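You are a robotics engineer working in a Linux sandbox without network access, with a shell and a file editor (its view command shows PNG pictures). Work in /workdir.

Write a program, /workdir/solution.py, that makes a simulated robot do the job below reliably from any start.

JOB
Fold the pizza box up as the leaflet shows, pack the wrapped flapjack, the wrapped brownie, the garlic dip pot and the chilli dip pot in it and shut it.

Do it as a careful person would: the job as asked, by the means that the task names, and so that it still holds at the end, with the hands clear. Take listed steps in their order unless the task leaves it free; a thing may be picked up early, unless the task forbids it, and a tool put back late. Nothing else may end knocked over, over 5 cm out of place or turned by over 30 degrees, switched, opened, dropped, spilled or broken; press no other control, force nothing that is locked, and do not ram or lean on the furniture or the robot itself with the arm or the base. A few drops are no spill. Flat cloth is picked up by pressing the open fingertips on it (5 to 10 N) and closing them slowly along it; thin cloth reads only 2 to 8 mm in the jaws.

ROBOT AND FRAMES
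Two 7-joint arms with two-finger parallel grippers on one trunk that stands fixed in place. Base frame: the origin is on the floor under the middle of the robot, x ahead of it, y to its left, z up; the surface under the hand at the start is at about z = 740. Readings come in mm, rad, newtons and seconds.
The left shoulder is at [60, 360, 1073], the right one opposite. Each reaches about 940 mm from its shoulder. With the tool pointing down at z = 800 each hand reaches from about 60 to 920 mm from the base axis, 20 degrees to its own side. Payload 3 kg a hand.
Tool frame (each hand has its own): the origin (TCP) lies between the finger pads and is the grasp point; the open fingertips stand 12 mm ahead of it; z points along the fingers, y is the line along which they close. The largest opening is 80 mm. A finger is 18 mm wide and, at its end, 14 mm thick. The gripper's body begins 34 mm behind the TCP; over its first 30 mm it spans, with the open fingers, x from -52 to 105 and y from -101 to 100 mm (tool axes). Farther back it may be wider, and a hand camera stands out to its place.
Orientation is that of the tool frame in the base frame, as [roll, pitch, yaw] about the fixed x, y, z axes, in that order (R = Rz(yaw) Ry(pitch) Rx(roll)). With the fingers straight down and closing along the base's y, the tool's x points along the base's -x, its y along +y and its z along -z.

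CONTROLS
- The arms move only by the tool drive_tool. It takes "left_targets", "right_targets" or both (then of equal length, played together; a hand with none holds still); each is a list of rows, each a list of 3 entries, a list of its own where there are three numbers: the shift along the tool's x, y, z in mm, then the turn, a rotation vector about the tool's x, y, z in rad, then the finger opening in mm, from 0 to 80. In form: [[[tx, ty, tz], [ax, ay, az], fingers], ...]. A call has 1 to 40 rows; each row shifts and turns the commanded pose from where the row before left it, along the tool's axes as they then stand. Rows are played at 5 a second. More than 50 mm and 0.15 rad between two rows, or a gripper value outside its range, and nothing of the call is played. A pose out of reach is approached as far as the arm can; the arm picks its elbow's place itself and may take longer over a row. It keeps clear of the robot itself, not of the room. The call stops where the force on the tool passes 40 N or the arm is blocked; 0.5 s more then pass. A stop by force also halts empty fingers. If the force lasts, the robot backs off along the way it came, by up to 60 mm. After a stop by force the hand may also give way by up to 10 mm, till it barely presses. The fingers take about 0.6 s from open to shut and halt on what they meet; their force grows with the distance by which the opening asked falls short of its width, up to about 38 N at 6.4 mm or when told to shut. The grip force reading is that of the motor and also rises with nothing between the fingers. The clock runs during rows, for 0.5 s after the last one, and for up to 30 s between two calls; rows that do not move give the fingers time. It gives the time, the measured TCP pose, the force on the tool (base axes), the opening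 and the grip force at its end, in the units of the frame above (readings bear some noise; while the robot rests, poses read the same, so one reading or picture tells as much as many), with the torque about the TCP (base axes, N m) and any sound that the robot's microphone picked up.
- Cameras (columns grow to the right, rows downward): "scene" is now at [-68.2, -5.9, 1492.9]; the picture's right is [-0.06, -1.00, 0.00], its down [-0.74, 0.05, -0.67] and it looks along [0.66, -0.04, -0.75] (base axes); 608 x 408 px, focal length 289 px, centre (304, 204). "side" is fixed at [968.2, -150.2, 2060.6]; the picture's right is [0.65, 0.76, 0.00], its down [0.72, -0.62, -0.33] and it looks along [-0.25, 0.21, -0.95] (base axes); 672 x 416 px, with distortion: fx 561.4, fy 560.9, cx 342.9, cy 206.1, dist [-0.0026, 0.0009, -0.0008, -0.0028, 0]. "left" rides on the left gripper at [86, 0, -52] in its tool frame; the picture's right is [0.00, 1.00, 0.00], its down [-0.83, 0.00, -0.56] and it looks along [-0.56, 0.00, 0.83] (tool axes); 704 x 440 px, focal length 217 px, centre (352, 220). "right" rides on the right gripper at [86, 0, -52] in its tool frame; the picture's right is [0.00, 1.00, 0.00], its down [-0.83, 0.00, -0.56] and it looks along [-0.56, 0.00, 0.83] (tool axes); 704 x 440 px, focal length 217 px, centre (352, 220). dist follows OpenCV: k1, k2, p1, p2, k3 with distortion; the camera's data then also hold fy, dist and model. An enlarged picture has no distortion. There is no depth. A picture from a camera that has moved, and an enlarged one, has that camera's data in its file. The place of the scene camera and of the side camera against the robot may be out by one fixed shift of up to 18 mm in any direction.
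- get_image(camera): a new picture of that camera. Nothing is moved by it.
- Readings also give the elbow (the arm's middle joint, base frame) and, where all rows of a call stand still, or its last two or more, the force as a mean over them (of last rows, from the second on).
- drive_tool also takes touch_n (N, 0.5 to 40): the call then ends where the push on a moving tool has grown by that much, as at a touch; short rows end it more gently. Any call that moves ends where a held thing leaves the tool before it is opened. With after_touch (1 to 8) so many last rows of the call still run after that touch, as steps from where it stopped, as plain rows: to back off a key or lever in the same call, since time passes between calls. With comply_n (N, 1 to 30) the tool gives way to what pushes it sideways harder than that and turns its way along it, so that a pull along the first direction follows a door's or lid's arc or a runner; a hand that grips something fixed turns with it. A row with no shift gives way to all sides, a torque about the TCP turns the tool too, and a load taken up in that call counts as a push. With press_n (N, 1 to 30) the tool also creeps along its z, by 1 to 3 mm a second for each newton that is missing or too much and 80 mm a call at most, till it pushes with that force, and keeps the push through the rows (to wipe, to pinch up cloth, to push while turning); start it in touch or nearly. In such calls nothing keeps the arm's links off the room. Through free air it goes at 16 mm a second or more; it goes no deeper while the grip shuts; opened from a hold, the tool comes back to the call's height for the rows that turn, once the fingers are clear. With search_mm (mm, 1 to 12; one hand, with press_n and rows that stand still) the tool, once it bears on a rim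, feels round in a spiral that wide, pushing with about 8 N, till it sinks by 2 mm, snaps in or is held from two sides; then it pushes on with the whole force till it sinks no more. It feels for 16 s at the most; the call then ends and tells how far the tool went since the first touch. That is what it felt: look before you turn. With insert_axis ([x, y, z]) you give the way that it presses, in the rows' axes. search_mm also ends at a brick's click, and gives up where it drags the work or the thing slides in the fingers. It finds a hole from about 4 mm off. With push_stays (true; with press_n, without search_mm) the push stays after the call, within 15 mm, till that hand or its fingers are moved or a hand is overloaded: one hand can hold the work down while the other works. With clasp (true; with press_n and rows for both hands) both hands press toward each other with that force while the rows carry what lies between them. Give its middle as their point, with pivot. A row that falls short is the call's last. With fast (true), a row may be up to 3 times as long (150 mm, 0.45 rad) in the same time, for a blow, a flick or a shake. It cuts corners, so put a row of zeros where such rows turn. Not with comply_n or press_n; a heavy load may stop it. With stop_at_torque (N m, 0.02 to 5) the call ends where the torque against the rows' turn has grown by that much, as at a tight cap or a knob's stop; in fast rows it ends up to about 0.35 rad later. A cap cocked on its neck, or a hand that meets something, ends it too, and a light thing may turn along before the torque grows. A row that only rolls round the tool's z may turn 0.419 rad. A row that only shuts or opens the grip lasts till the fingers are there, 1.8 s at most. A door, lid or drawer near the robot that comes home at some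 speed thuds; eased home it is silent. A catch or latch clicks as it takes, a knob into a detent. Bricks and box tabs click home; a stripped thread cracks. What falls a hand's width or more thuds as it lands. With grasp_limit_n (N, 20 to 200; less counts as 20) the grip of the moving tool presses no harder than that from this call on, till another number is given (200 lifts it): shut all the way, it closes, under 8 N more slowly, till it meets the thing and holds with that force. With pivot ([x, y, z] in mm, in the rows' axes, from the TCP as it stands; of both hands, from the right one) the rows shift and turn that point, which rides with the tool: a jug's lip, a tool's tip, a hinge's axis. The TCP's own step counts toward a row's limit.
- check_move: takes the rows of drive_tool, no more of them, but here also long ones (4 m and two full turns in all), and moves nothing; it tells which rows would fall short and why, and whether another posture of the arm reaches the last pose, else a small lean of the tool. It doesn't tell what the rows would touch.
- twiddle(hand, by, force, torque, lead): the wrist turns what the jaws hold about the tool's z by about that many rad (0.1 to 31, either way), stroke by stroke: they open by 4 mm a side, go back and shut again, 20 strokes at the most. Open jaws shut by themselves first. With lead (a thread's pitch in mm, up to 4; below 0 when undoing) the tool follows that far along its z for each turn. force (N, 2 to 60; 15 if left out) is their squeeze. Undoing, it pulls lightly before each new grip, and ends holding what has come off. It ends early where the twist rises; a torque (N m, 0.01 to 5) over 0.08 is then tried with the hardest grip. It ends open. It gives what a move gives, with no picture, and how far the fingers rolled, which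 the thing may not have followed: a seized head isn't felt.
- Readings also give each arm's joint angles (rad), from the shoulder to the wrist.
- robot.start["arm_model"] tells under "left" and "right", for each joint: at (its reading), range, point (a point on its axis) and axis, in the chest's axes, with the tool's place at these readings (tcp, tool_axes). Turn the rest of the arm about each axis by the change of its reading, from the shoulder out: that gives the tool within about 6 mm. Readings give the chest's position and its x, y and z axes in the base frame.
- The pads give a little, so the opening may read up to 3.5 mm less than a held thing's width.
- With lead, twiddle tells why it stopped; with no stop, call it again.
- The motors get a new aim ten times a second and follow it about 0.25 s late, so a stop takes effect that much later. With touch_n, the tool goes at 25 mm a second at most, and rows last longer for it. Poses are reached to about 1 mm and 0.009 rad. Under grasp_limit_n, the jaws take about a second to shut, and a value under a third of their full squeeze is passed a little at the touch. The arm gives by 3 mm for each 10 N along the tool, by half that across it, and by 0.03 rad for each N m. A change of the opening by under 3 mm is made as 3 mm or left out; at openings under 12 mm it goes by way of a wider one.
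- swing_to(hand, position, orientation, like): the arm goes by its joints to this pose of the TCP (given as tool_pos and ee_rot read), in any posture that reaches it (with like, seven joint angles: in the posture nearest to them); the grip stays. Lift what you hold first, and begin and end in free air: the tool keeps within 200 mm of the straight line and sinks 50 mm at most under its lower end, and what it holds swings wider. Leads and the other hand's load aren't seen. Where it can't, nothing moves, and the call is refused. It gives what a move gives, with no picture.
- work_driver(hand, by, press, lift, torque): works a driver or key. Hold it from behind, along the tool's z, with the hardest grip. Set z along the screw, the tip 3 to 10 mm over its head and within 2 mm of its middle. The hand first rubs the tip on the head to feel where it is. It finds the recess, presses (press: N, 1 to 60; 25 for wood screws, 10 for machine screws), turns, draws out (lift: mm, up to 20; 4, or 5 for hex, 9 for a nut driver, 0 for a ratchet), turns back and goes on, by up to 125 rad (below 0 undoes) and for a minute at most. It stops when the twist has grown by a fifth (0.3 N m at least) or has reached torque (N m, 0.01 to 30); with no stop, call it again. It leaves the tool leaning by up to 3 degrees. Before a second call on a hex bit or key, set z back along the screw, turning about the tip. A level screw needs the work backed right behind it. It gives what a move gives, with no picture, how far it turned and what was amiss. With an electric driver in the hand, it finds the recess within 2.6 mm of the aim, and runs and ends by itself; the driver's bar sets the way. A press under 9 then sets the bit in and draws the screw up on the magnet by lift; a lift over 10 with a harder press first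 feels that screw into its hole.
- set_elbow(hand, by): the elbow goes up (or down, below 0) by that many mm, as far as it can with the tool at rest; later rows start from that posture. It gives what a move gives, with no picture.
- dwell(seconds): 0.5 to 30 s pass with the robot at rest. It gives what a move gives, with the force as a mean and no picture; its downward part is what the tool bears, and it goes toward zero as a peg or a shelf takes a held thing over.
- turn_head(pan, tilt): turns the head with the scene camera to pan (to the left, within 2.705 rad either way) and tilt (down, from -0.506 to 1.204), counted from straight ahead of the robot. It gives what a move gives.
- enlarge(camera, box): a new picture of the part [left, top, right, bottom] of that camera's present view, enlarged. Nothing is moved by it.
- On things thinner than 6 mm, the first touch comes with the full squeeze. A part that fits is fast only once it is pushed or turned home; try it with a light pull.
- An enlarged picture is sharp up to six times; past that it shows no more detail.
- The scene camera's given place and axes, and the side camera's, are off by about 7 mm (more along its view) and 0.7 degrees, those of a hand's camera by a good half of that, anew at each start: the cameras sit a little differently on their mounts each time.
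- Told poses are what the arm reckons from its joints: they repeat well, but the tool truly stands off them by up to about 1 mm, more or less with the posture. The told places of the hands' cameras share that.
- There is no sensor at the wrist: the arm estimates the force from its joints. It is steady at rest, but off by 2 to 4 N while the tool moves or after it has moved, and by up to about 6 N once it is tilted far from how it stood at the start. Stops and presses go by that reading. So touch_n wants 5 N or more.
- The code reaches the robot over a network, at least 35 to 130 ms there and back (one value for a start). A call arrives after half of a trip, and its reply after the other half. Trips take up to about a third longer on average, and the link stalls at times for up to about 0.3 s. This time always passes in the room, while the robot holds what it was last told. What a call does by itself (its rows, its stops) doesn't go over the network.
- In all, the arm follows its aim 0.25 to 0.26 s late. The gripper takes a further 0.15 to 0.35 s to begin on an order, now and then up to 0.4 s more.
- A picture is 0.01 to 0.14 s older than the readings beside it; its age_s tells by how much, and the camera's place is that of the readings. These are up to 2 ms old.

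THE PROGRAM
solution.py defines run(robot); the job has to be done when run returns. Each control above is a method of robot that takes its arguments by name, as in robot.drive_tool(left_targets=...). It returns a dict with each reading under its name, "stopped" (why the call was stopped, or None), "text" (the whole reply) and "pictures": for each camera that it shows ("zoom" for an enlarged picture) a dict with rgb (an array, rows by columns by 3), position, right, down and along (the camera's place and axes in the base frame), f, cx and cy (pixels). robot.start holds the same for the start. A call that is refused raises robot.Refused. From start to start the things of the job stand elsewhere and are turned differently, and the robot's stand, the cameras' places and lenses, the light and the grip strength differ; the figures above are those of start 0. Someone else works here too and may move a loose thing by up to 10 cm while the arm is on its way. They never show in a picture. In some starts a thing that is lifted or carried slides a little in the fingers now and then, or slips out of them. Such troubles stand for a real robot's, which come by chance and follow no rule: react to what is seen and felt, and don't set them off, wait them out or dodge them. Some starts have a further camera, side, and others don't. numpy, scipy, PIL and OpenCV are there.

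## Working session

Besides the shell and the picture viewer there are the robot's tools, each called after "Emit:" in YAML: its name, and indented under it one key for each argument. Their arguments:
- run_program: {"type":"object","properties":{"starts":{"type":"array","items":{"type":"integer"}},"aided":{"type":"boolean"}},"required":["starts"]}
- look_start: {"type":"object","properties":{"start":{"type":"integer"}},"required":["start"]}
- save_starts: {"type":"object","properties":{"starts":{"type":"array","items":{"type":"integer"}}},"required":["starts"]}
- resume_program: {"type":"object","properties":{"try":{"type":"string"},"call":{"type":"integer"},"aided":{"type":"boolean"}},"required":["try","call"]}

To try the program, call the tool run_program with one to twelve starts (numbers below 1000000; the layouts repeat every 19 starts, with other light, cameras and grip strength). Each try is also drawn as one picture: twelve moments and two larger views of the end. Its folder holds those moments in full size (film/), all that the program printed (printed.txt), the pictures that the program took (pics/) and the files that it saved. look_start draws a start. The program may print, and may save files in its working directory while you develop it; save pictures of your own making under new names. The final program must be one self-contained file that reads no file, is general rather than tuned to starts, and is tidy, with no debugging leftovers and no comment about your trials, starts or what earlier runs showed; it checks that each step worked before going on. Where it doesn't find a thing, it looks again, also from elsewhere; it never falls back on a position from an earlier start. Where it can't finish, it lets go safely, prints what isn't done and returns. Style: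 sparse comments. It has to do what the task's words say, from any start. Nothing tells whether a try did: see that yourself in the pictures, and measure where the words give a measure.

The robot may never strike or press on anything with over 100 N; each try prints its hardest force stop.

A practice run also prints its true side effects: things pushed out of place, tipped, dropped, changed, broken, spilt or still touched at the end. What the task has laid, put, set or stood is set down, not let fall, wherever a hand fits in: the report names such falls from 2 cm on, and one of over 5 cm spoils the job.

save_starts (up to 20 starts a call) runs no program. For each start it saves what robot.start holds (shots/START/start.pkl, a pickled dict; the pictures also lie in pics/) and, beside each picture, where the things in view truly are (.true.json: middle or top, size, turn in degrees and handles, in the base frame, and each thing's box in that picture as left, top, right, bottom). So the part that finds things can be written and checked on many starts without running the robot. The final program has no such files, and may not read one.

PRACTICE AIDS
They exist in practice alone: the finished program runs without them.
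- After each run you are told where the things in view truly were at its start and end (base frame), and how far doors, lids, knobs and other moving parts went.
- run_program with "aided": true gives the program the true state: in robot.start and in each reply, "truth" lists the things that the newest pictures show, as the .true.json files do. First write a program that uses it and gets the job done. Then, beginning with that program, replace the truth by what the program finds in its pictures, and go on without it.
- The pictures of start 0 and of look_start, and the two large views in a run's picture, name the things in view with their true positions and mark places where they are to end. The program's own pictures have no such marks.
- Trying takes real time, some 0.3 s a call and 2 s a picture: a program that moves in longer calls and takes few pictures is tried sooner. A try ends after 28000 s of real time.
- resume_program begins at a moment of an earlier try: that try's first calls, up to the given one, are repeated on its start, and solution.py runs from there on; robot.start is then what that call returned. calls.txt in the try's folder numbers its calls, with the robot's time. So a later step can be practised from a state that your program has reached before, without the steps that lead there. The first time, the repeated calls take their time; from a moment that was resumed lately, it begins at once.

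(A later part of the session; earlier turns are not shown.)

Emit:
run_program:
  starts: [2,3,4,6,7,8,10,11,12,13]
  aided: true

```text
start 2: the program ran to its end; ended at 630 s after 378 calls; force stops 0; side effects: none; picture: runs/070_start2/film.png
truly, at the start (base frame, mm): pizza box middle [675.0, 82.0, 741.0], turned 3.0 degrees; wrapped flapjack middle [594.0, -236.0, 761.0], turned 65.0 degrees; pizza box inside top [675.0, 84.0, 743.0], turned 3.0 degrees; wrapped brownie middle [524.0, -204.0, 763.0], turned 65.0 degrees; garlic dip pot middle [650.0, -308.0, 765.0], turned 65.0 degrees; chilli dip pot middle [685.0, -232.0, 765.0], turned 65.0 degrees; green board middle [595.0, -236.0, 745.0], turned 65.0 degrees; pizza box left side middle [564.0, 75.0, 741.0], turned to 0.0 degrees (shut 90.0, open 0.0); small flame crown middle [615.0, -460.0, 757.0], turned -90.0 degrees; pizza box left front ear middle [572.0, -42.0, 741.0], turned to 0.0 degrees (shut 90.0, open 0.0); pizza box left back ear middle [558.0, 191.0, 741.0], turned to 0.0 degrees (shut 90.0, open 0.0); burner cap middle [695.0, -460.0, 748.0], turned -90.0 degrees; drip dish middle [475.0, -535.0, 749.0], turned -90.0 degrees; pizza box inner wall middle [685.0, -79.0, 741.0], turned to 0.0 degrees (shut 90.0, open 0.0); burner head middle [650.0, -570.0, 765.0], turned -90.0 degrees; pizza box wall top middle [684.0, -57.0, 741.0], turned to 0.0 degrees (shut 90.0, open 0.0)
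truly, at the end (base frame, mm): pizza box middle [488.0, 60.0, 741.0], turned 4.0 degrees; wrapped flapjack middle [445.0, 88.0, 754.0], turned 94.0 degrees; pizza box inside top [488.0, 62.0, 743.0], turned 4.0 degrees; wrapped brownie middle [528.0, 33.0, 756.0], turned 94.0 degrees; garlic dip pot middle [454.0, 8.0, 758.0], turned 62.0 degrees; chilli dip pot middle [515.0, 110.0, 758.0], turned 53.0 degrees; pizza box wall top middle [495.0, -33.0, 781.0], turned to 80.1 degrees (shut 90.0, open 0.0); pizza box front wall middle [495.0, -37.0, 761.0], turned to 89.3 degrees (shut 90.0, open 0.0); pizza box inner wall middle [495.0, -29.0, 763.0], turned to 98.6 degrees (shut 90.0, open 0.0); pizza box lid flap middle [495.0, -25.0, 763.0], turned to 85.5 degrees (shut 90.0, open 0.0); pizza box back wall middle [480.0, 157.0, 761.0], turned to 86.9 degrees (shut 90.0, open 0.0); pizza box right back ear middle [550.0, 159.0, 761.0], turned to 89.3 degrees (shut 90.0, open 0.0); pizza box right front ear middle [562.0, -28.0, 761.0], turned to 89.5 degrees (shut 90.0, open 0.0); pizza box left front ear middle [428.0, -38.0, 761.0], turned to 89.5 degrees (shut 90.0, open 0.0); pizza box lid middle [487.0, 67.0, 779.0], turned to 93.9 degrees (shut 90.0, open 0.0); pizza box left back ear middle [411.0, 148.0, 761.0], turned to 89.3 degrees (shut 90.0, open 0.0)
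truly, parts that move: pizza box left side turns from 90 (shut) to 0 (open) degrees: 0 at the start, 0 to 152.7 on the way, 89.7 at the end; pizza box left front ear turns from 90 (shut) to 0 (open) degrees: 0 at the start, -52.6 to 153.9 on the way, 89.5 at the end; pizza box left back ear turns from 90 (shut) to 0 (open) degrees: 0 at the start, -52.5 to 157.7 on the way, 89.3 at the end; pizza box inner wall turns from 90 (shut) to 0 (open) degrees: 0 at the start, 0 to 109.2 on the way, 98.6 at the end; pizza box wall top turns from 90 (shut) to 0 (open) degrees: 0 at the start, 0 to 98.2 on the way, 80.1 at the end; pizza box left lid wing turns from 90 (shut) to 0 (open) degrees: 0 at the start, 0 to 172 on the way, 97.6 at the end; pizza box lid turns from 90 (shut) to 0 (open) degrees: 0 at the start, -1.4 to 93.9 on the way, 93.9 at the end; pizza box back wall turns from 90 (shut) to 0 (open) degrees: 0 at the start, -2.3 to 90.7 on the way, 86.9 at the end
The box is folded, packed and shut.

start 3: the program ran to its end; ended at 617 s after 385 calls; force stops 0; side effects: none; picture: runs/070_start3/film.png
truly, at the start (base frame, mm): pizza box middle [633.0, 116.0, 741.0], turned 46.0 degrees; wrapped flapjack middle [555.0, -258.0, 761.0], turned -150.0 degrees; pizza box inside top [632.0, 117.0, 743.0], turned 46.0 degrees; wrapped brownie middle [594.0, -325.0, 763.0], turned -150.0 degrees; garlic dip pot middle [551.0, -167.0, 765.0], turned -150.0 degrees; chilli dip pot middle [478.0, -209.0, 765.0], turned -150.0 degrees; green board middle [555.0, -257.0, 745.0], turned -150.0 degrees; small flame crown middle [565.0, -460.0, 757.0], turned -90.0 degrees; pizza box left back ear middle [473.0, 117.0, 741.0], turned to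 0.0 degrees (shut 90.0, open 0.0); pizza box back wall middle [550.0, 197.0, 741.0], turned to 0.0 degrees (shut 90.0, open 0.0); pizza box left side middle [556.0, 36.0, 741.0], turned to 0.0 degrees (shut 90.0, open 0.0); burner cap middle [645.0, -460.0, 748.0], turned -90.0 degrees; pizza box left lid wing middle [397.0, 203.0, 741.0], turned to 0.0 degrees (shut 90.0, open 0.0); pizza box lid middle [470.0, 274.0, 741.0], turned to 0.0 degrees (shut 90.0, open 0.0); pizza box right back ear middle [628.0, 276.0, 741.0], turned to 0.0 degrees (shut 90.0, open 0.0); pizza box left front ear middle [641.0, -45.0, 741.0], turned to 0.0 degrees (shut 90.0, open 0.0)
truly, at the end (base frame, mm): pizza box middle [483.0, 65.0, 741.0], turned 4.0 degrees; wrapped flapjack middle [441.0, 94.0, 754.0], turned -86.0 degrees; pizza box inside top [483.0, 67.0, 743.0], turned 4.0 degrees; wrapped brownie middle [526.0, 36.0, 756.0], turned -86.0 degrees; garlic dip pot middle [452.0, 12.0, 758.0], turned -152.0 degrees; chilli dip pot middle [513.0, 115.0, 758.0], turned -162.0 degrees; pizza box wall top middle [490.0, -28.0, 781.0], turned to 79.0 degrees (shut 90.0, open 0.0); pizza box lid flap middle [490.0, -20.0, 764.0], turned to 85.8 degrees (shut 90.0, open 0.0); pizza box front wall middle [490.0, -31.0, 761.0], turned to 89.3 degrees (shut 90.0, open 0.0); pizza box inner wall middle [490.0, -24.0, 763.0], turned to 99.7 degrees (shut 90.0, open 0.0); pizza box back wall middle [476.0, 163.0, 761.0], turned to 86.8 degrees (shut 90.0, open 0.0); pizza box right back ear middle [546.0, 164.0, 761.0], turned to 89.3 degrees (shut 90.0, open 0.0); pizza box right front ear middle [557.0, -23.0, 761.0], turned to 89.5 degrees (shut 90.0, open 0.0); pizza box left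 front ear middle [423.0, -33.0, 761.0], turned to 89.5 degrees (shut 90.0, open 0.0); pizza box lid middle [483.0, 72.0, 780.0], turned to 93.5 degrees (shut 90.0, open 0.0); pizza box left back ear middle [408.0, 154.0, 761.0], turned to 89.3 degrees (shut 90.0, open 0.0)
truly, parts that move: pizza box left back ear turns from 90 (shut) to 0 (open) degrees: 0 at the start, -68.4 to 156.1 on the way, 89.3 at the end; pizza box back wall turns from 90 (shut) to 0 (open) degrees: 0 at the start, -2.5 to 90.7 on the way, 86.8 at the end; pizza box left side turns from 90 (shut) to 0 (open) degrees: 0 at the start, 0 to 157.4 on the way, 90.2 at the end; pizza box left lid wing turns from 90 (shut) to 0 (open) degrees: 0 at the start, 0 to 172 on the way, 97.5 at the end; pizza box lid turns from 90 (shut) to 0 (open) degrees: 0 at the start, -1.8 to 93.5 on the way, 93.5 at the end; pizza box right back ear turns from 90 (shut) to 0 (open) degrees: 0 at the start, -71.6 to 155.3 on the way, 89.3 at the end; pizza box left front ear turns from 90 (shut) to 0 (open) degrees: 0 at the start, -68.5 to 155.4 on the way, 89.5 at the end; pizza box right lid wing turns from 90 (shut) to 0 (open) degrees: 0 at the start, 0 to 172 on the way, 98 at the end
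The box is folded, packed and shut.

start 4: the program ran to its end; ended at 646 s after 420 calls; force stops 1, the hardest at 40 N; side effects: none; picture: runs/070_start4/film.png
truly, at the start (base frame, mm): pizza box middle [596.0, 150.0, 741.0], turned -9.0 degrees; wrapped flapjack middle [497.0, -172.0, 761.0], turned -126.0 degrees; pizza box inside top [596.0, 152.0, 743.0], turned -9.0 degrees; wrapped brownie middle [560.0, -217.0, 763.0], turned -126.0 degrees; garlic dip pot middle [456.0, -91.0, 765.0], turned -126.0 degrees; chilli dip pot middle [407.0, -159.0, 765.0], turned -126.0 degrees; burner cap middle [595.0, -360.0, 748.0], turned -90.0 degrees; small flame crown middle [515.0, -360.0, 757.0], turned -90.0 degrees; burner head middle [550.0, -470.0, 765.0], turned -90.0 degrees; green board middle [497.0, -172.0, 745.0], turned -126.0 degrees; drip dish middle [375.0, -435.0, 749.0], turned -90.0 degrees; pizza box left back ear middle [504.0, 282.0, 741.0], turned to 0.0 degrees (shut 90.0, open 0.0); pizza box back wall middle [614.0, 265.0, 741.0], turned to -0.0 degrees (shut 90.0, open 0.0); pizza box left side middle [486.0, 168.0, 741.0], turned to 0.0 degrees (shut 90.0, open 0.0); pizza box left lid wing middle [531.0, 394.0, 741.0], turned to 0.0 degrees (shut 90.0, open 0.0); pizza box lid middle [632.0, 375.0, 741.0], turned to 0.0 degrees (shut 90.0, open 0.0)
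truly, at the end (base frame, mm): pizza box middle [439.0, 107.0, 741.0], turned 6.0 degrees; wrapped flapjack middle [398.0, 133.0, 754.0], turned -84.0 degrees; pizza box inside top [438.0, 109.0, 743.0], turned 6.0 degrees; wrapped brownie middle [482.0, 80.0, 756.0], turned -84.0 degrees; garlic dip pot middle [408.0, 52.0, 758.0], turned -127.0 degrees; chilli dip pot middle [467.0, 158.0, 758.0], turned -136.0 degrees; pizza box wall top middle [448.0, 14.0, 781.0], turned to 79.7 degrees (shut 90.0, open 0.0); pizza box right back ear middle [498.0, 207.0, 761.0], turned to 89.3 degrees (shut 90.0, open 0.0); pizza box right front ear middle [515.0, 21.0, 761.0], turned to 89.5 degrees (shut 90.0, open 0.0); pizza box front wall middle [448.0, 11.0, 761.0], turned to 89.3 degrees (shut 90.0, open 0.0); pizza box inner wall middle [448.0, 18.0, 763.0], turned to 99.0 degrees (shut 90.0, open 0.0); pizza box lid flap middle [447.0, 23.0, 763.0], turned to 85.5 degrees (shut 90.0, open 0.0); pizza box back wall middle [429.0, 205.0, 761.0], turned to 86.9 degrees (shut 90.0, open 0.0); pizza box lid middle [438.0, 114.0, 779.0], turned to 93.9 degrees (shut 90.0, open 0.0); pizza box left front ear middle [381.0, 8.0, 761.0], turned to 89.5 degrees (shut 90.0, open 0.0); pizza box right lid wing middle [523.0, 121.0, 764.0], turned to 97.8 degrees (shut 90.0, open 0.0)
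truly, parts that move: pizza box left back ear turns from 90 (shut) to 0 (open) degrees: 0 at the start, -70.8 to 156.2 on the way, 89.3 at the end; pizza box back wall turns from 90 (shut) to 0 (open) degrees: -0 at the start, -2.3 to 90.7 on the way, 86.9 at the end; pizza box left side turns from 90 (shut) to 0 (open) degrees: 0 at the start, 0 to 158 on the way, 89.9 at the end; pizza box left lid wing turns from 90 (shut) to 0 (open) degrees: 0 at the start, 0 to 172 on the way, 98.3 at the end; pizza box lid turns from 90 (shut) to 0 (open) degrees: 0 at the start, -1.8 to 93.9 on the way, 93.9 at the end; pizza box left front ear turns from 90 (shut) to 0 (open) degrees: 0 at the start, -68.1 to 155.5 on the way, 89.5 at the end; pizza box inner wall turns from 90 (shut) to 0 (open) degrees: 0 at the start, 0 to 109.4 on the way, 99 at the end; pizza box wall top turns from 90 (shut) to 0 (open) degrees: 0 at the start, 0 to 98.1 on the way, 79.7 at the end
moving the box: stopped in row 24 (right hand): the force on the tool passed its limit at 40 N (the readings a
flap in: the card is not in the jaws
flap in: the card is not in the jaws
The box is folded, packed and shut.

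start 6: the program ran to its end; ended at 629 s after 388 calls; force stops 0; side effects: none; picture: runs/070_start6/film.png
truly, at the start (base frame, mm): pizza box middle [646.0, 158.0, 741.0], turned 83.0 degrees; wrapped flapjack middle [652.0, -120.0, 761.0], turned 83.0 degrees; pizza box inside top [645.0, 158.0, 743.0], turned 83.0 degrees; wrapped brownie middle [576.0, -110.0, 763.0], turned 83.0 degrees; garlic dip pot middle [727.0, -172.0, 765.0], turned 83.0 degrees; chilli dip pot middle [738.0, -89.0, 765.0], turned 83.0 degrees; pizza box back wall middle [531.0, 172.0, 741.0], turned to 0.0 degrees (shut 90.0, open 0.0); pizza box right back ear middle [545.0, 282.0, 741.0], turned to 0.0 degrees (shut 90.0, open 0.0); pizza box right lid wing middle [431.0, 287.0, 741.0], turned to 0.0 degrees (shut 90.0, open 0.0); pizza box lid middle [421.0, 185.0, 741.0], turned to 0.0 degrees (shut 90.0, open 0.0); pizza box right side middle [660.0, 268.0, 741.0], turned to 0.0 degrees (shut 90.0, open 0.0); pizza box left lid wing middle [406.0, 85.0, 741.0], turned to 0.0 degrees (shut 90.0, open 0.0); pizza box left back ear middle [518.0, 62.0, 741.0], turned to 0.0 degrees (shut 90.0, open 0.0); green board middle [653.0, -120.0, 745.0], turned 83.0 degrees; small flame crown middle [565.0, -410.0, 757.0], turned -90.0 degrees; pizza box lid flap middle [315.0, 198.0, 741.0], turned to 0.0 degrees (shut 90.0, open 0.0)
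truly, at the end (base frame, mm): pizza box middle [428.0, 122.0, 741.0], turned 1.0 degrees; wrapped flapjack middle [386.0, 150.0, 754.0], turned 92.0 degrees; pizza box inside top [428.0, 123.0, 743.0], turned 1.0 degrees; wrapped brownie middle [466.0, 91.0, 756.0], turned 91.0 degrees; garlic dip pot middle [392.0, 71.0, 758.0], turned 76.0 degrees; chilli dip pot middle [458.0, 169.0, 758.0], turned 67.0 degrees; pizza box wall top middle [429.0, 28.0, 781.0], turned to 79.0 degrees (shut 90.0, open 0.0); pizza box right front ear middle [496.0, 29.0, 761.0], turned to 89.5 degrees (shut 90.0, open 0.0); pizza box right back ear middle [496.0, 216.0, 761.0], turned to 89.3 degrees (shut 90.0, open 0.0); pizza box inner wall middle [429.0, 32.0, 763.0], turned to 99.7 degrees (shut 90.0, open 0.0); pizza box front wall middle [429.0, 25.0, 761.0], turned to 89.4 degrees (shut 90.0, open 0.0); pizza box lid flap middle [429.0, 37.0, 763.0], turned to 85.5 degrees (shut 90.0, open 0.0); pizza box back wall middle [427.0, 219.0, 761.0], turned to 86.9 degrees (shut 90.0, open 0.0); pizza box lid middle [428.0, 129.0, 779.0], turned to 93.9 degrees (shut 90.0, open 0.0); pizza box right lid wing middle [514.0, 127.0, 764.0], turned to 95.5 degrees (shut 90.0, open 0.0); pizza box right side middle [519.0, 123.0, 761.0], turned to 90.2 degrees (shut 90.0, open 0.0)
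truly, parts that move: pizza box back wall turns from 90 (shut) to 0 (open) degrees: 0 at the start, -2.4 to 90.6 on the way, 86.9 at the end; pizza box right back ear turns from 90 (shut) to 0 (open) degrees: 0 at the start, -72.2 to 155.5 on the way, 89.3 at the end; pizza box right lid wing turns from 90 (shut) to 0 (open) degrees: 0 at the start, 0 to 170.4 on the way, 95.5 at the end; pizza box lid turns from 90 (shut) to 0 (open) degrees: 0 at the start, -1.5 to 93.9 on the way, 93.9 at the end; pizza box right side turns from 90 (shut) to 0 (open) degrees: 0 at the start, 0 to 158.5 on the way, 90.2 at the end; pizza box left lid wing turns from 90 (shut) to 0 (open) degrees: 0 at the start, 0 to 172 on the way, 96.7 at the end; pizza box left back ear turns from 90 (shut) to 0 (open) degrees: 0 at the start, -54.2 to 153.9 on the way, 89.3 at the end; pizza box lid flap turns from 90 (shut) to 0 (open) degrees: 0 at the start, 0 to 116 on the way, 85.5 at the end
The box is folded, packed and shut.

start 7: the program ran to its end; ended at 616 s after 396 calls; force stops 0; side effects: none; picture: runs/070_start7/film.png
truly, at the start (base frame, mm): pizza box middle [605.0, 203.0, 741.0], turned 90.0 degrees; wrapped flapjack middle [553.0, -177.0, 761.0], turned -30.0 degrees; pizza box inside top [603.0, 203.0, 743.0], turned 90.0 degrees; wrapped brownie middle [591.0, -110.0, 763.0], turned -30.0 degrees; garlic dip pot middle [476.0, -226.0, 765.0], turned -30.0 degrees; chilli dip pot middle [549.0, -268.0, 765.0], turned -30.0 degrees; pizza box back wall middle [488.0, 202.0, 741.0], turned to 0.0 degrees (shut 90.0, open 0.0); pizza box left back ear middle [489.0, 91.0, 741.0], turned to 0.0 degrees (shut 90.0, open 0.0); pizza box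 left side middle [605.0, 92.0, 741.0], turned to 0.0 degrees (shut 90.0, open 0.0); pizza box right back ear middle [489.0, 313.0, 741.0], turned to 0.0 degrees (shut 90.0, open 0.0); pizza box right side middle [604.0, 314.0, 741.0], turned to 0.0 degrees (shut 90.0, open 0.0); pizza box lid middle [377.0, 202.0, 741.0], turned to 0.0 degrees (shut 90.0, open 0.0); pizza box left lid wing middle [375.0, 100.0, 741.0], turned to 0.0 degrees (shut 90.0, open 0.0); pizza box front wall middle [721.0, 203.0, 741.0], turned to -0.0 degrees (shut 90.0, open 0.0); pizza box right lid wing middle [374.0, 304.0, 741.0], turned to 0.0 degrees (shut 90.0, open 0.0); pizza box left front ear middle [722.0, 92.0, 741.0], turned to 0.0 degrees (shut 90.0, open 0.0)
truly, at the end (base frame, mm): pizza box middle [440.0, 108.0, 741.0], turned 5.0 degrees; wrapped flapjack middle [400.0, 134.0, 754.0], turned -84.0 degrees; pizza box inside top [440.0, 110.0, 743.0], turned 5.0 degrees; wrapped brownie middle [483.0, 80.0, 756.0], turned -85.0 degrees; garlic dip pot middle [410.0, 56.0, 758.0], turned -47.0 degrees; chilli dip pot middle [469.0, 157.0, 758.0], turned -42.0 degrees; pizza box wall top middle [448.0, 15.0, 781.0], turned to 80.1 degrees (shut 90.0, open 0.0); pizza box right back ear middle [500.0, 207.0, 761.0], turned to 89.3 degrees (shut 90.0, open 0.0); pizza box right front ear middle [515.0, 21.0, 761.0], turned to 89.5 degrees (shut 90.0, open 0.0); pizza box lid flap middle [448.0, 23.0, 766.0], turned to 86.3 degrees (shut 90.0, open 0.0); pizza box front wall middle [449.0, 11.0, 761.0], turned to 89.3 degrees (shut 90.0, open 0.0); pizza box inner wall middle [448.0, 18.0, 763.0], turned to 98.7 degrees (shut 90.0, open 0.0); pizza box back wall middle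 [431.0, 205.0, 761.0], turned to 86.8 degrees (shut 90.0, open 0.0); pizza box lid middle [439.0, 115.0, 781.0], turned to 92.9 degrees (shut 90.0, open 0.0); pizza box right lid wing middle [524.0, 120.0, 766.0], turned to 97.3 degrees (shut 90.0, open 0.0); pizza box left front ear middle [381.0, 9.0, 761.0], turned to 89.5 degrees (shut 90.0, open 0.0)
truly, parts that move: pizza box back wall turns from 90 (shut) to 0 (open) degrees: 0 at the start, -2.4 to 90.7 on the way, 86.8 at the end; pizza box left back ear turns from 90 (shut) to 0 (open) degrees: 0 at the start, -66.3 to 153.8 on the way, 89.2 at the end; pizza box left side turns from 90 (shut) to 0 (open) degrees: 0 at the start, 0 to 156.8 on the way, 89.8 at the end; pizza box right back ear turns from 90 (shut) to 0 (open) degrees: 0 at the start, -71.5 to 157.1 on the way, 89.3 at the end; pizza box right side turns from 90 (shut) to 0 (open) degrees: 0 at the start, 0 to 158.3 on the way, 90.2 at the end; pizza box lid turns from 90 (shut) to 0 (open) degrees: 0 at the start, -1.7 to 92.9 on the way, 92.9 at the end; pizza box left lid wing turns from 90 (shut) to 0 (open) degrees: 0 at the start, 0 to 172 on the way, 98.2 at the end; pizza box front wall turns from 90 (shut) to 0 (open) degrees: -0 at the start, -0 to 91.5 on the way, 89.3 at the end
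The box is folded, packed and shut.

start 8: the program ran to its end; ended at 608 s after 385 calls; force stops 0; side effects: none; picture: runs/070_start8/film.png
truly, at the start (base frame, mm): pizza box middle [590.0, 200.0, 741.0], turned 71.0 degrees; wrapped flapjack middle [526.0, -119.0, 761.0], turned 99.0 degrees; pizza box inside top [588.0, 201.0, 743.0], turned 71.0 degrees; wrapped brownie middle [450.0, -131.0, 763.0], turned 99.0 degrees; garlic dip pot middle [613.0, -147.0, 765.0], turned 99.0 degrees; chilli dip pot middle [599.0, -64.0, 765.0], turned 99.0 degrees; pizza box back wall middle [480.0, 239.0, 741.0], turned to 0.0 degrees (shut 90.0, open 0.0); pizza box left back ear middle [444.0, 134.0, 741.0], turned to 0.0 degrees (shut 90.0, open 0.0); green board middle [527.0, -119.0, 745.0], turned 99.0 degrees; pizza box left side middle [553.0, 95.0, 741.0], turned to 0.0 degrees (shut 90.0, open 0.0); small flame crown middle [515.0, -360.0, 757.0], turned -90.0 degrees; pizza box right back ear middle [517.0, 343.0, 741.0], turned to 0.0 degrees (shut 90.0, open 0.0); pizza box lid middle [375.0, 275.0, 741.0], turned to 0.0 degrees (shut 90.0, open 0.0); pizza box left lid wing middle [339.0, 180.0, 741.0], turned to 0.0 degrees (shut 90.0, open 0.0); pizza box right side middle [627.0, 305.0, 741.0], turned to 0.0 degrees (shut 90.0, open 0.0); burner cap middle [595.0, -360.0, 748.0], turned -90.0 degrees
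truly, at the end (base frame, mm): pizza box middle [428.0, 117.0, 741.0], turned 6.0 degrees; wrapped flapjack middle [384.0, 142.0, 754.0], turned 97.0 degrees; pizza box inside top [428.0, 119.0, 743.0], turned 6.0 degrees; wrapped brownie middle [469.0, 91.0, 756.0], turned 97.0 degrees; garlic dip pot middle [397.0, 64.0, 758.0], turned 99.0 degrees; chilli dip pot middle [455.0, 168.0, 758.0], turned 90.0 degrees; pizza box wall top middle [439.0, 24.0, 781.0], turned to 79.4 degrees (shut 90.0, open 0.0); pizza box right front ear middle [505.0, 32.0, 761.0], turned to 89.5 degrees (shut 90.0, open 0.0); pizza box right back ear middle [487.0, 218.0, 761.0], turned to 89.3 degrees (shut 90.0, open 0.0); pizza box lid flap middle [438.0, 32.0, 765.0], turned to 85.9 degrees (shut 90.0, open 0.0); pizza box front wall middle [439.0, 21.0, 761.0], turned to 89.3 degrees (shut 90.0, open 0.0); pizza box inner wall middle [438.0, 28.0, 763.0], turned to 99.4 degrees (shut 90.0, open 0.0); pizza box back wall middle [417.0, 214.0, 761.0], turned to 86.8 degrees (shut 90.0, open 0.0); pizza box lid middle [427.0, 124.0, 780.0], turned to 93.4 degrees (shut 90.0, open 0.0); pizza box right lid wing middle [513.0, 131.0, 765.0], turned to 93.9 degrees (shut 90.0, open 0.0); pizza box left front ear middle [372.0, 17.0, 761.0], turned to 89.5 degrees (shut 90.0, open 0.0)
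truly, parts that move: pizza box back wall turns from 90 (shut) to 0 (open) degrees: 0 at the start, -2.4 to 90.7 on the way, 86.8 at the end; pizza box left back ear turns from 90 (shut) to 0 (open) degrees: 0 at the start, -65.6 to 156.5 on the way, 89.3 at the end; pizza box left side turns from 90 (shut) to 0 (open) degrees: 0 at the start, 0 to 156.6 on the way, 90.2 at the end; pizza box right back ear turns from 90 (shut) to 0 (open) degrees: 0 at the start, -72 to 154.4 on the way, 89.3 at the end; pizza box lid turns from 90 (shut) to 0 (open) degrees: 0 at the start, -1.6 to 93.4 on the way, 93.4 at the end; pizza box left lid wing turns from 90 (shut) to 0 (open) degrees: 0 at the start, 0 to 167 on the way, 91.8 at the end; pizza box right side turns from 90 (shut) to 0 (open) degrees: 0 at the start, 0 to 158.4 on the way, 90.6 at the end; pizza box right lid wing turns from 90 (shut) to 0 (open) degrees: 0 at the start, 0 to 169 on the way, 93.9 at the end
The box is folded, packed and shut.

start 10: the program ran to its end; ended at 327 s after 203 calls; force stops 0; side effects: none; picture: runs/070_start10/film.png
truly, at the start (base frame, mm): pizza box middle [668.0, 189.0, 741.0], turned -5.0 degrees; wrapped flapjack middle [629.0, -197.0, 761.0], turned 132.0 degrees; pizza box inside top [668.0, 191.0, 743.0], turned -5.0 degrees; wrapped brownie middle [572.0, -248.0, 763.0], turned 132.0 degrees; garlic dip pot middle [717.0, -174.0, 765.0], turned 132.0 degrees; chilli dip pot middle [661.0, -111.0, 765.0], turned 132.0 degrees; green board middle [630.0, -196.0, 745.0], turned 132.0 degrees; pizza box left side middle [558.0, 198.0, 741.0], turned to 0.0 degrees (shut 90.0, open 0.0); pizza box left front ear middle [548.0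, 81.0, 741.0], turned to 0.0 degrees (shut 90.0, open 0.0); pizza box left back ear middle [568.0, 314.0, 741.0], turned to 0.0 degrees (shut 90.0, open 0.0); small flame crown middle [565.0, -410.0, 757.0], turned -90.0 degrees; burner cap middle [645.0, -410.0, 748.0], turned -90.0 degrees; pizza box front wall middle [658.0, 73.0, 741.0], turned to -0.0 degrees (shut 90.0, open 0.0); pizza box back wall middle [678.0, 305.0, 741.0], turned to 0.0 degrees (shut 90.0, open 0.0); pizza box wall top middle [657.0, 50.0, 741.0], turned to 0.0 degrees (shut 90.0, open 0.0); pizza box inner wall middle [655.0, 28.0, 741.0], turned to 0.0 degrees (shut 90.0, open 0.0)
truly, at the end (base frame, mm): pizza box middle [588.0, 154.0, 742.0], turned 1.0 degrees; wrapped flapjack middle [629.0, -197.0, 761.0], turned 132.0 degrees; pizza box inside top [588.0, 155.0, 743.0], turned 1.0 degrees; wrapped brownie middle [572.0, -248.0, 763.0], turned 132.0 degrees; garlic dip pot middle [717.0, -174.0, 765.0], turned 132.0 degrees; chilli dip pot middle [661.0, -111.0, 765.0], turned 132.0 degrees; pizza box left front ear middle [521.0, 59.0, 763.0], turned to 90.6 degrees (shut 90.0, open 0.0); pizza box left back ear middle [515.0, 245.0, 763.0], turned to 90.2 degrees (shut 90.0, open 0.0); pizza box right back ear middle [655.0, 249.0, 761.0], turned to 88.2 degrees (shut 90.0, open 0.0); pizza box right front ear middle [658.0, 62.0, 761.0], turned to 89.0 degrees (shut 90.0, open 0.0); pizza box inner wall middle [592.0, -8.0, 744.0], turned to 1.4 degrees (shut 90.0, open 0.0); pizza box wall top middle [591.0, 15.0, 742.0], turned to 1.3 degrees (shut 90.0, open 0.0); pizza box front wall middle [591.0, 37.0, 742.0], turned to 0.9 degrees (shut 90.0, open 0.0); pizza box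 back wall middle [585.0, 270.0, 742.0], turned to -0.0 degrees (shut 90.0, open 0.0); pizza box lid middle [583.0, 381.0, 741.0], turned to 0.0 degrees (shut 90.0, open 0.0); pizza box left side middle [495.0, 151.0, 761.0], turned to 84.1 degrees (shut 90.0, open 0.0)
truly, parts that move: pizza box left side turns from 90 (shut) to 0 (open) degrees: 0 at the start, 0 to 158.2 on the way, 84.1 at the end; pizza box left front ear turns from 90 (shut) to 0 (open) degrees: 0 at the start, -67.7 to 158.6 on the way, 90.6 at the end; pizza box left back ear turns from 90 (shut) to 0 (open) degrees: 0 at the start, -71.1 to 157.1 on the way, 90.2 at the end; pizza box front wall turns from 90 (shut) to 0 (open) degrees: -0 at the start, -0 to 14.5 on the way, 0.9 at the end; pizza box back wall turns from 90 (shut) to 0 (open) degrees: 0 at the start, -2.3 to 9 on the way, -0 at the end; pizza box wall top turns from 90 (shut) to 0 (open) degrees: 0 at the start, 0 to 5.5 on the way, 1.3 at the end; pizza box inner wall turns from 90 (shut) to 0 (open) degrees: 0 at the start, 0 to 4 on the way, 1.4 at the end; pizza box left lid wing turns from 90 (shut) to 0 (open) degrees: 0 at the start, 0 to 1.4 on the way, 1.4 at the end
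Not done: front wall eased, front wall up, front wall rolled over, back wall up, first wing in, second wing in

start 11: the program ran to its end; ended at 691 s after 433 calls; force stops 3, the hardest at 61 N; side effects: none; picture: runs/070_start11/film.png
truly, at the start (base frame, mm): pizza box middle [623.0, 152.0, 741.0], turned -11.0 degrees; wrapped flapjack middle [496.0, -184.0, 761.0], turned -83.0 degrees; pizza box inside top [624.0, 154.0, 743.0], turned -11.0 degrees; wrapped brownie middle [572.0, -175.0, 763.0], turned -83.0 degrees; garlic dip pot middle [410.0, -152.0, 765.0], turned -83.0 degrees; chilli dip pot middle [420.0, -235.0, 765.0], turned -83.0 degrees; green board middle [495.0, -184.0, 745.0], turned -83.0 degrees; pizza box left side middle [514.0, 174.0, 741.0], turned to 0.0 degrees (shut 90.0, open 0.0); pizza box left front ear middle [492.0, 59.0, 741.0], turned to 0.0 degrees (shut 90.0, open 0.0); pizza box front wall middle [601.0, 38.0, 741.0], turned to -0.0 degrees (shut 90.0, open 0.0); pizza box wall top middle [596.0, 16.0, 741.0], turned to 0.0 degrees (shut 90.0, open 0.0); pizza box left back ear middle [537.0, 287.0, 741.0], turned to 0.0 degrees (shut 90.0, open 0.0); pizza box inner wall middle [592.0, -6.0, 741.0], turned to 0.0 degrees (shut 90.0, open 0.0); pizza box back wall middle [646.0, 266.0, 741.0], turned to 0.0 degrees (shut 90.0, open 0.0); pizza box right side middle [732.0, 130.0, 741.0], turned to 0.0 degrees (shut 90.0, open 0.0); pizza box right front ear middle [709.0, 15.0, 741.0], turned to 0.0 degrees (shut 90.0, open 0.0)
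truly, at the end (base frame, mm): pizza box middle [480.0, 80.0, 741.0], turned 7.0 degrees; wrapped flapjack middle [436.0, 104.0, 754.0], turned -83.0 degrees; pizza box inside top [480.0, 82.0, 743.0], turned 7.0 degrees; wrapped brownie middle [521.0, 54.0, 756.0], turned -83.0 degrees; garlic dip pot middle [450.0, 24.0, 758.0], turned -83.0 degrees; chilli dip pot middle [507.0, 130.0, 758.0], turned -92.0 degrees; pizza box wall top middle [491.0, -13.0, 781.0], turned to 80.8 degrees (shut 90.0, open 0.0); pizza box lid flap middle [490.0, -4.0, 777.0], turned to 87.8 degrees (shut 90.0, open 0.0); pizza box front wall middle [492.0, -16.0, 761.0], turned to 89.3 degrees (shut 90.0, open 0.0); pizza box inner wall middle [491.0, -9.0, 762.0], turned to 98.0 degrees (shut 90.0, open 0.0); pizza box back wall middle [469.0, 177.0, 761.0], turned to 86.4 degrees (shut 90.0, open 0.0); pizza box right back ear middle [538.0, 181.0, 761.0], turned to 89.3 degrees (shut 90.0, open 0.0); pizza box right front ear middle [558.0, -4.0, 761.0], turned to 89.5 degrees (shut 90.0, open 0.0); pizza box lid middle [479.0, 88.0, 786.0], turned to 89.9 degrees (shut 90.0, open 0.0); pizza box left front ear middle [425.0, -20.0, 761.0], turned to 89.5 degrees (shut 90.0, open 0.0); pizza box left back ear middle [400.0, 165.0, 761.0], turned to 89.3 degrees (shut 90.0, open 0.0)
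truly, parts that move: pizza box left side turns from 90 (shut) to 0 (open) degrees: 0 at the start, 0 to 158.2 on the way, 90.3 at the end; pizza box left front ear turns from 90 (shut) to 0 (open) degrees: 0 at the start, -67.8 to 158.5 on the way, 89.5 at the end; pizza box front wall turns from 90 (shut) to 0 (open) degrees: -0 at the start, -0 to 91.5 on the way, 89.3 at the end; pizza box wall top turns from 90 (shut) to 0 (open) degrees: 0 at the start, 0 to 98.1 on the way, 80.8 at the end; pizza box left back ear turns from 90 (shut) to 0 (open) degrees: 0 at the start, -71.4 to 157.3 on the way, 89.3 at the end; pizza box inner wall turns from 90 (shut) to 0 (open) degrees: 0 at the start, 0 to 109.1 on the way, 98 at the end; pizza box back wall turns from 90 (shut) to 0 (open) degrees: 0 at the start, -2.4 to 90.6 on the way, 86.4 at the end; pizza box right side turns from 90 (shut) to 0 (open) degrees: 0 at the start, 0 to 158.3 on the way, 90.5 at the end
moving the box: stopped in row 12 (right hand): the force on the tool passed its limit at 40 N (the readings a
wrapped brownie packed: it does not lie in its place
lid shut: stopped in row 4 (right hand): the force on the tool passed its limit at 44 N (the readings are from
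lid shut: stopped in row 11 (right hand): the force on the tool passed its limit at 61 N (the readings are fro
The box is folded, packed and shut.

start 12: the program ran to its end; ended at 651 s after 416 calls; force stops 0; side effects: none; picture: runs/070_start12/film.png
truly, at the start (base frame, mm): pizza box middle [573.0, 243.0, 741.0], turned 15.0 degrees; wrapped flapjack middle [528.0, -157.0, 761.0], turned 125.0 degrees; pizza box inside top [573.0, 245.0, 743.0], turned 15.0 degrees; wrapped brownie middle [464.0, -200.0, 763.0], turned 125.0 degrees; garlic dip pot middle [618.0, -145.0, 765.0], turned 125.0 degrees; chilli dip pot middle [570.0, -76.0, 765.0], turned 125.0 degrees; green board middle [529.0, -156.0, 745.0], turned 125.0 degrees; burner cap middle [595.0, -360.0, 748.0], turned -90.0 degrees; small flame crown middle [515.0, -360.0, 757.0], turned -90.0 degrees; pizza box back wall middle [544.0, 355.0, 741.0], turned to -0.0 degrees (shut 90.0, open 0.0); pizza box right side middle [681.0, 271.0, 741.0], turned to 0.0 degrees (shut 90.0, open 0.0); pizza box right back ear middle [651.0, 383.0, 741.0], turned to 0.0 degrees (shut 90.0, open 0.0); pizza box left side middle [466.0, 215.0, 741.0], turned to 0.0 degrees (shut 90.0, open 0.0); pizza box left back ear middle [437.0, 327.0, 741.0], turned to 0.0 degrees (shut 90.0, open 0.0); pizza box front wall middle [603.0, 130.0, 741.0], turned to -0.0 degrees (shut 90.0, open 0.0); pizza box right front ear middle [710.0, 158.0, 741.0], turned to 0.0 degrees (shut 90.0, open 0.0)
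truly, at the end (base frame, mm): pizza box middle [428.0, 122.0, 741.0], turned 5.0 degrees; wrapped flapjack middle [387.0, 148.0, 754.0], turned 95.0 degrees; pizza box inside top [428.0, 124.0, 743.0], turned 5.0 degrees; wrapped brownie middle [470.0, 95.0, 756.0], turned 95.0 degrees; garlic dip pot middle [392.0, 70.0, 758.0], turned 124.0 degrees; chilli dip pot middle [456.0, 172.0, 758.0], turned 114.0 degrees; pizza box wall top middle [436.0, 29.0, 781.0], turned to 78.9 degrees (shut 90.0, open 0.0); pizza box right front ear middle [503.0, 35.0, 761.0], turned to 89.5 degrees (shut 90.0, open 0.0); pizza box right back ear middle [489.0, 221.0, 761.0], turned to 89.3 degrees (shut 90.0, open 0.0); pizza box lid flap middle [436.0, 37.0, 764.0], turned to 85.8 degrees (shut 90.0, open 0.0); pizza box inner wall middle [436.0, 33.0, 763.0], turned to 99.8 degrees (shut 90.0, open 0.0); pizza box front wall middle [437.0, 26.0, 761.0], turned to 89.4 degrees (shut 90.0, open 0.0); pizza box back wall middle [420.0, 220.0, 761.0], turned to 86.8 degrees (shut 90.0, open 0.0); pizza box lid middle [428.0, 129.0, 780.0], turned to 93.5 degrees (shut 90.0, open 0.0); pizza box right lid wing middle [513.0, 134.0, 765.0], turned to 98.0 degrees (shut 90.0, open 0.0); pizza box left front ear middle [369.0, 23.0, 761.0], turned to 89.5 degrees (shut 90.0, open 0.0)
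truly, parts that move: pizza box back wall turns from 90 (shut) to 0 (open) degrees: -0 at the start, -2.6 to 90.7 on the way, 86.8 at the end; pizza box right side turns from 90 (shut) to 0 (open) degrees: 0 at the start, 0 to 158.5 on the way, 90 at the end; pizza box right back ear turns from 90 (shut) to 0 (open) degrees: 0 at the start, -72.2 to 153.6 on the way, 89.3 at the end; pizza box left side turns from 90 (shut) to 0 (open) degrees: 0 at the start, 0 to 157.4 on the way, 90.1 at the end; pizza box left back ear turns from 90 (shut) to 0 (open) degrees: 0 at the start, -68.4 to 157.1 on the way, 89.3 at the end; pizza box front wall turns from 90 (shut) to 0 (open) degrees: -0 at the start, -0 to 91.2 on the way, 89.4 at the end; pizza box right front ear turns from 90 (shut) to 0 (open) degrees: 0 at the start, -68.2 to 156.9 on the way, 89.5 at the end; pizza box left front ear turns from 90 (shut) to 0 (open) degrees: 0 at the start, -68.4 to 157.2 on the way, 89.5 at the end
The box is folded, packed and shut.

start 13: the program ran to its end; ended at 583 s after 372 calls; force stops 0; side effects: none; picture: runs/070_start13/film.png
truly, at the start (base frame, mm): pizza box middle [570.0, 191.0, 741.0], turned 60.0 degrees; wrapped flapjack middle [517.0, -102.0, 761.0], turned -93.0 degrees; pizza box inside top [569.0, 191.0, 743.0], turned 60.0 degrees; wrapped brownie middle [594.0, -107.0, 763.0], turned -93.0 degrees; garlic dip pot middle [439.0, -56.0, 765.0], turned -93.0 degrees; chilli dip pot middle [434.0, -140.0, 765.0], turned -93.0 degrees; small flame crown middle [515.0, -360.0, 757.0], turned -90.0 degrees; burner cap middle [595.0, -360.0, 748.0], turned -90.0 degrees; pizza box back wall middle [470.0, 249.0, 741.0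], turned to 0.0 degrees (shut 90.0, open 0.0); pizza box left side middle [514.0, 95.0, 741.0], turned to 0.0 degrees (shut 90.0, open 0.0); green board middle [516.0, -102.0, 745.0], turned -93.0 degrees; pizza box left back ear middle [415.0, 153.0, 741.0], turned to 0.0 degrees (shut 90.0, open 0.0); pizza box right side middle [626.0, 287.0, 741.0], turned to 0.0 degrees (shut 90.0, open 0.0); burner head middle [550.0, -470.0, 765.0], turned -90.0 degrees; pizza box right back ear middle [527.0, 345.0, 741.0], turned to 0.0 degrees (shut 90.0, open 0.0); pizza box front wall middle [671.0, 132.0, 741.0], turned to -0.0 degrees (shut 90.0, open 0.0)
truly, at the end (base frame, mm): pizza box middle [406.0, 142.0, 741.0], turned 2.0 degrees; wrapped flapjack middle [366.0, 168.0, 754.0], turned -88.0 degrees; pizza box inside top [405.0, 143.0, 743.0], turned 2.0 degrees; wrapped brownie middle [446.0, 111.0, 756.0], turned -88.0 degrees; garlic dip pot middle [371.0, 89.0, 758.0], turned -98.0 degrees; chilli dip pot middle [435.0, 189.0, 758.0], turned -107.0 degrees; pizza box wall top middle [409.0, 48.0, 781.0], turned to 79.4 degrees (shut 90.0, open 0.0); pizza box right front ear middle [476.0, 50.0, 761.0], turned to 89.5 degrees (shut 90.0, open 0.0); pizza box right back ear middle [472.0, 237.0, 761.0], turned to 89.2 degrees (shut 90.0, open 0.0); pizza box inner wall middle [408.0, 52.0, 763.0], turned to 99.4 degrees (shut 90.0, open 0.0); pizza box front wall middle [409.0, 45.0, 761.0], turned to 89.3 degrees (shut 90.0, open 0.0); pizza box lid flap middle [408.0, 56.0, 763.0], turned to 85.4 degrees (shut 90.0, open 0.0); pizza box back wall middle [402.0, 239.0, 761.0], turned to 86.9 degrees (shut 90.0, open 0.0); pizza box right lid wing middle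 [491.0, 149.0, 764.0], turned to 96.9 degrees (shut 90.0, open 0.0); pizza box right side middle [497.0, 145.0, 761.0], turned to 89.4 degrees (shut 90.0, open 0.0); green board middle [516.0, -102.0, 745.0], turned -93.0 degrees
truly, parts that move: pizza box back wall turns from 90 (shut) to 0 (open) degrees: 0 at the start, -2.7 to 90.7 on the way, 86.9 at the end; pizza box left side turns from 90 (shut) to 0 (open) degrees: 0 at the start, 0 to 158.2 on the way, 90.1 at the end; pizza box left back ear turns from 90 (shut) to 0 (open) degrees: 0 at the start, -71.2 to 158.5 on the way, 89.3 at the end; pizza box right side turns from 90 (shut) to 0 (open) degrees: 0 at the start, 0 to 154 on the way, 89.4 at the end; pizza box right back ear turns from 90 (shut) to 0 (open) degrees: 0 at the start, -57.2 to 153.6 on the way, 89.2 at the end; pizza box front wall turns from 90 (shut) to 0 (open) degrees: -0 at the start, -0 to 91.1 on the way, 89.3 at the end; pizza box lid turns from 90 (shut) to 0 (open) degrees: 0 at the start, -1.6 to 94 on the way, 94 at the end; pizza box right lid wing turns from 90 (shut) to 0 (open) degrees: 0 at the start, 0 to 171.9 on the way, 96.9 at the end
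The box is folded, packed and shut.
```

```bash
cd /workdir
W=170 ./R 070_start10 "front wall eased" "END" | grep -v "<survey\|glance" | head -40
```

```text
#### front wall eased @156 t=244.7
[157 248] travel:196<approach:786 l[93 -29 77]F[-2 -1 0]o36 r[-157 -398 230]F[1 1 0]o0g20 
[159 250] travel:196<approach:788 l[93 -30 12]F[-1 0 -2]o36 
[160 252] pinch:791<tip_over:996 l[93 -30 12]F[-1 0 -2]o3g25 Rs=90.1
[161 254] tip_over:998<ease_front:1003 l[93 -47 46]F[-1 1 2]o3g25 box=[585 142 787 1 24] Fw=14.3 Bw=-2.3 Top=5.5 In=4.0
[162 257] wait:136<tip_over:999 
[163 260] tip_over:1000<ease_front:1003 l[93 -30 13]F[1 -1 0]o36 box=[585 158 742 1 0] Fw=0.9 Bw=-0.0 Top=1.3 In=1.4
 == survey @168 [584.6 158.2 0.8] err [-0.4 0.2 -0.2] [1.0] Fw 2/0.9 
[169 268] travel:196<approach:786 l[93 -28 76]F[-1 0 -2]o36 r[-160 -396 229]F[1 1 -2]o0g20 
[171 271] travel:196<approach:788 l[93 -29 13]F[0 -1 0]o36 
[172 273] pinch:791<tip_over:996 l[93 -29 13]F[0 -1 0]o3g25 
[173 274] tip_over:998<ease_front:1003 l[93 -48 46]F[-1 2 2]o3g25 box=[586 139 786 1 23] Fw=14.0 Bw=-2.2 Top=5.4 In=3.7
[174 278] wait:136<tip_over:999 
[175 281] tip_over:1000<ease_front:1003 l[92 -30 13]F[0 -1 1]o36 box=[585 157 742 1 0] Fw=1.0 Bw=-0.0 Top=1.4 In=1.4
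 == survey @179 [585.4 156.9 0.9] err [0.4 -0.1 -0.1] [1.0] Fw 2/1.0 
[180 289] travel:196<approach:786 l[93 -30 76]F[-1 0 0]o36 r[-162 -398 229]F[1 0 0]o0g20 
[182 291] travel:196<approach:788 l[92 -30 13]F[1 0 1]o36 
[183 293] pinch:791<tip_over:996 l[92 -29 13]F[1 0 1]o3g25 
[184 295] tip_over:998<ease_front:1003 l[93 -47 46]F[0 2 2]o3g25 box=[587 140 787 1 23] Fw=14.1 Bw=-2.3 Top=5.3 In=4.0
[185 298] wait:136<tip_over:999 
[186 301] tip_over:1000<ease_front:1003 l[93 -30 13]F[-2 1 0]o36 box=[587 155 742 1 0] Fw=0.9 Bw=-0.0 Top=1.3 In=1.4
 == survey @190 [586.4 155.2 1.2] err [-0.6 0.2 0.2] [1.0] Fw 2/0.9 
[191 308] travel:196<approach:786 l[93 -31 77]F[-1 1 -1]o36 r[-164 -396 229]F[2 -1 0]o0g20 
[193 311] travel:196<approach:788 l[93 -30 12]F[-1 1 1]o36 
[194 312] pinch:791<tip_over:996 l[93 -30 12]F[-1 1 1]o3g25 
[195 314] tip_over:998<ease_front:1003 l[93 -47 45]F[0 1 3]o3g26 box=[588 138 787 2 24] Fw=14.5 Bw=-2.2 Top=5.4 In=3.9
[196 317] wait:136<tip_over:999 
[197 320] tip_over:1000<ease_front:1003 l[93 -30 12]F[-1 0 0]o36 box=[588 154 742 1 0] Fw=0.9 Bw=-0.0 Top=1.3 In=1.4
 == survey @201 [588.1 154.1 1.5] err [0.1 0.1 0.5] [1.0] Fw 2/0.9 
[202 326] let_go:800 l[-15 140 249]F[-1 -1 0]o50 r[-21 -138 250]F[0 -1 0]o0g19 
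[203 327] let_go:803 l[-15 140 299]F[-1 -2 0]o50 r[-21 -139 299]F[1 2 0]o0g20 
PRINT Not done: front wall eased, front wall up, front wall rolled over, back wall up, first wing in, second wing in, flap in, wrapped flapjack packed, wrapped brownie pa
END 327.3 cpu 12 {'box': array([588., 154., 742., 1., 0.]), 'wrapped flapjack': array([629., -197., 761., 132., 0.]), 'wrapped brownie': array([572., -248., 763., 132., 0
```

```bash
cd /workdir; W=190 ./R 070_start11 "#### lid shut" "END" | sed 's/(the readings.*\]//' | head -90
```

```text
#### lid shut @401 t=634.7
[402 638] travel:196<approach:786 l[0 350 194]F[0 0 2]o0g32 r[-92 -59 193]F[-2 0 0]o20 
 == glance @404 err [-1. -0.2 0.1] [0.95] 
[405 641] travel:196<approach:788 l[0 349 180]F[0 0 1]o0g33 r[-91 -59 24]F[-1 0 1]o20 
[406 643] pinch:791<lower_lid:1235 r[-92 -59 24]F[-2 0 2]o3g42 box=[480 83 741 7 0] flapjack=[436 107 754 -83 0] brownie=[521 57 756 -83 0]
[407 644] lower_lid:1236 l[-1 292 83]F[-2 -2 1]o0g32 
[408 647] lower_lid:1237 l[-1 18 174]F[0 0 0]o0g33 (rF[-5 -1 5]) Lid=31.5
[409 650] lower_lid:1240 l[-1 96 82]F[-1 -1 2]o80 Bw=90.6 Lid=33.9
[410 651] lower_lid:1242 r[-92 -59 24]F[-1 -1 -1]o20 
[411 653] lower_lid:1243 r[-1 -170 56]F[-3 -1 1]o0g32 flapjack=[436 105 754 -83 0] brownie=[521 55 756 -83 0] garlic=[450 26 758 -83 0] chilli=[507 132 758 -92 0]
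[412 655] lower_lid:1245 l[-1 68 40]F[-1 -2 2]o80 box=[480 81 741 7 0] Lid=75.1
[413 656] lower_lid:1247 r[-1 -125 46]F[-1 1 -1]o0g33 
[414 658] lower_lid:1248 (lF[-2 1 7]) r[0 -93 46]F[0 -3 -2]o0g32 Lid=73.0 Fl=96.2
[415 660] lower_lid:1249 l[-1 68 32]F[0 2 7]o80 Bw=86.6 Lid=86.2 Fl=108.0
[416 662] lower_lid:1250 r[-1 -131 72]F[-2 1 -1]o0g32 garlic=[450 20 764 -83 18] Fl=89.8
[417 663] lower_lid:1251 r[0 -70 61]F[-4 0 7]o0g32 garlic=[450 21 766 -83 29] chilli=[507 130 758 -92 0] Lbe=89.2 Lid=88.7 Fl=87.9
[418 665] lower_lid:1252 r[1 -70 57]F[-3 2 1]o0 STOP stopped in row 4 (right hand): the force on the tool passed its limit at 44 N (the readings are from ['stopped in row 4 (right hand): the
PRINT lid shut: stopped in row 4 (right hand): the force on the tool passed its limit at 44 N (the readings are from after the stop); the commanded pose is now the measured one
[419 666] let_go:800 l[-1 66 30]F[-1 -1 2]o80 r[1 -70 58]F[-3 1 1]o0 
[420 668] let_go:803 l[-1 87 75]F[0 -1 2]o80 r[1 -87 105]F[-2 1 0]o0 
[421 672] travel:196<survey:763 l[36 137 250]F[-1 0 1]o80 r[1 -141 250]F[-2 1 0]o0 
 == survey @424 [479.5 80.4 6.8] err [-0.5 0.4 -0.2] [0.96] Bw 67/86.4 Lid 108/89.9 
[425 678] travel:196<approach:786 l[14 -18 158]F[-1 -2 0]o0g32 r[-41 -111 159]F[-1 -1 0]o20 STOP stopped in row 11 (right hand): the force on the tool passed its limit at 61 N (the readings 
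PRINT lid shut: stopped in row 11 (right hand): the force on the tool passed its limit at 61 N (the readings are from after the stop) (hand on the other arm); the commanded pose is now the m
[426 680] let_go:800 l[15 -15 158]F[-1 0 1]o0g33 r[-41 -110 161]F[-1 0 1]o70 
[427 682] let_go:803 l[20 0 205]F[-1 0 1]o0g32 r[-41 -119 210]F[-3 1 -1]o70 
[428 685] travel:196<survey:763 l[36 139 251]F[0 0 3]o0g33 r[3 -139 252]F[-3 0 -1]o70 
[429 688] untwist:207<survey:765 l[37 137 250]F[-1 0 2]o0g32 [0.7 -0.2 -0.4 2.4 -0.1 0.9 -1.2] 
[430 690] untwist:207<survey:765 r[3 -141 250]F[-1 -1 -1]o70 [0.2 0. 0.4 2.2 -0. 0.9 -1.] 
 == survey @433 [479.9 80.2 6.9] err [-0.1 0.2 -0.1] [0.98] Bw 84/86.4 Lid 104/89.9 
PRINT The box is folded, packed and shut.
END 689.9 cpu 24 {'box': array([480., 80., 741., 7., 0.]), 'wrapped flapjack': array([436., 104., 754., -83., 0.]), 'wrapped brownie': array([521., 54., 756., -83., 0.]), 'garlic dip pot': a
```

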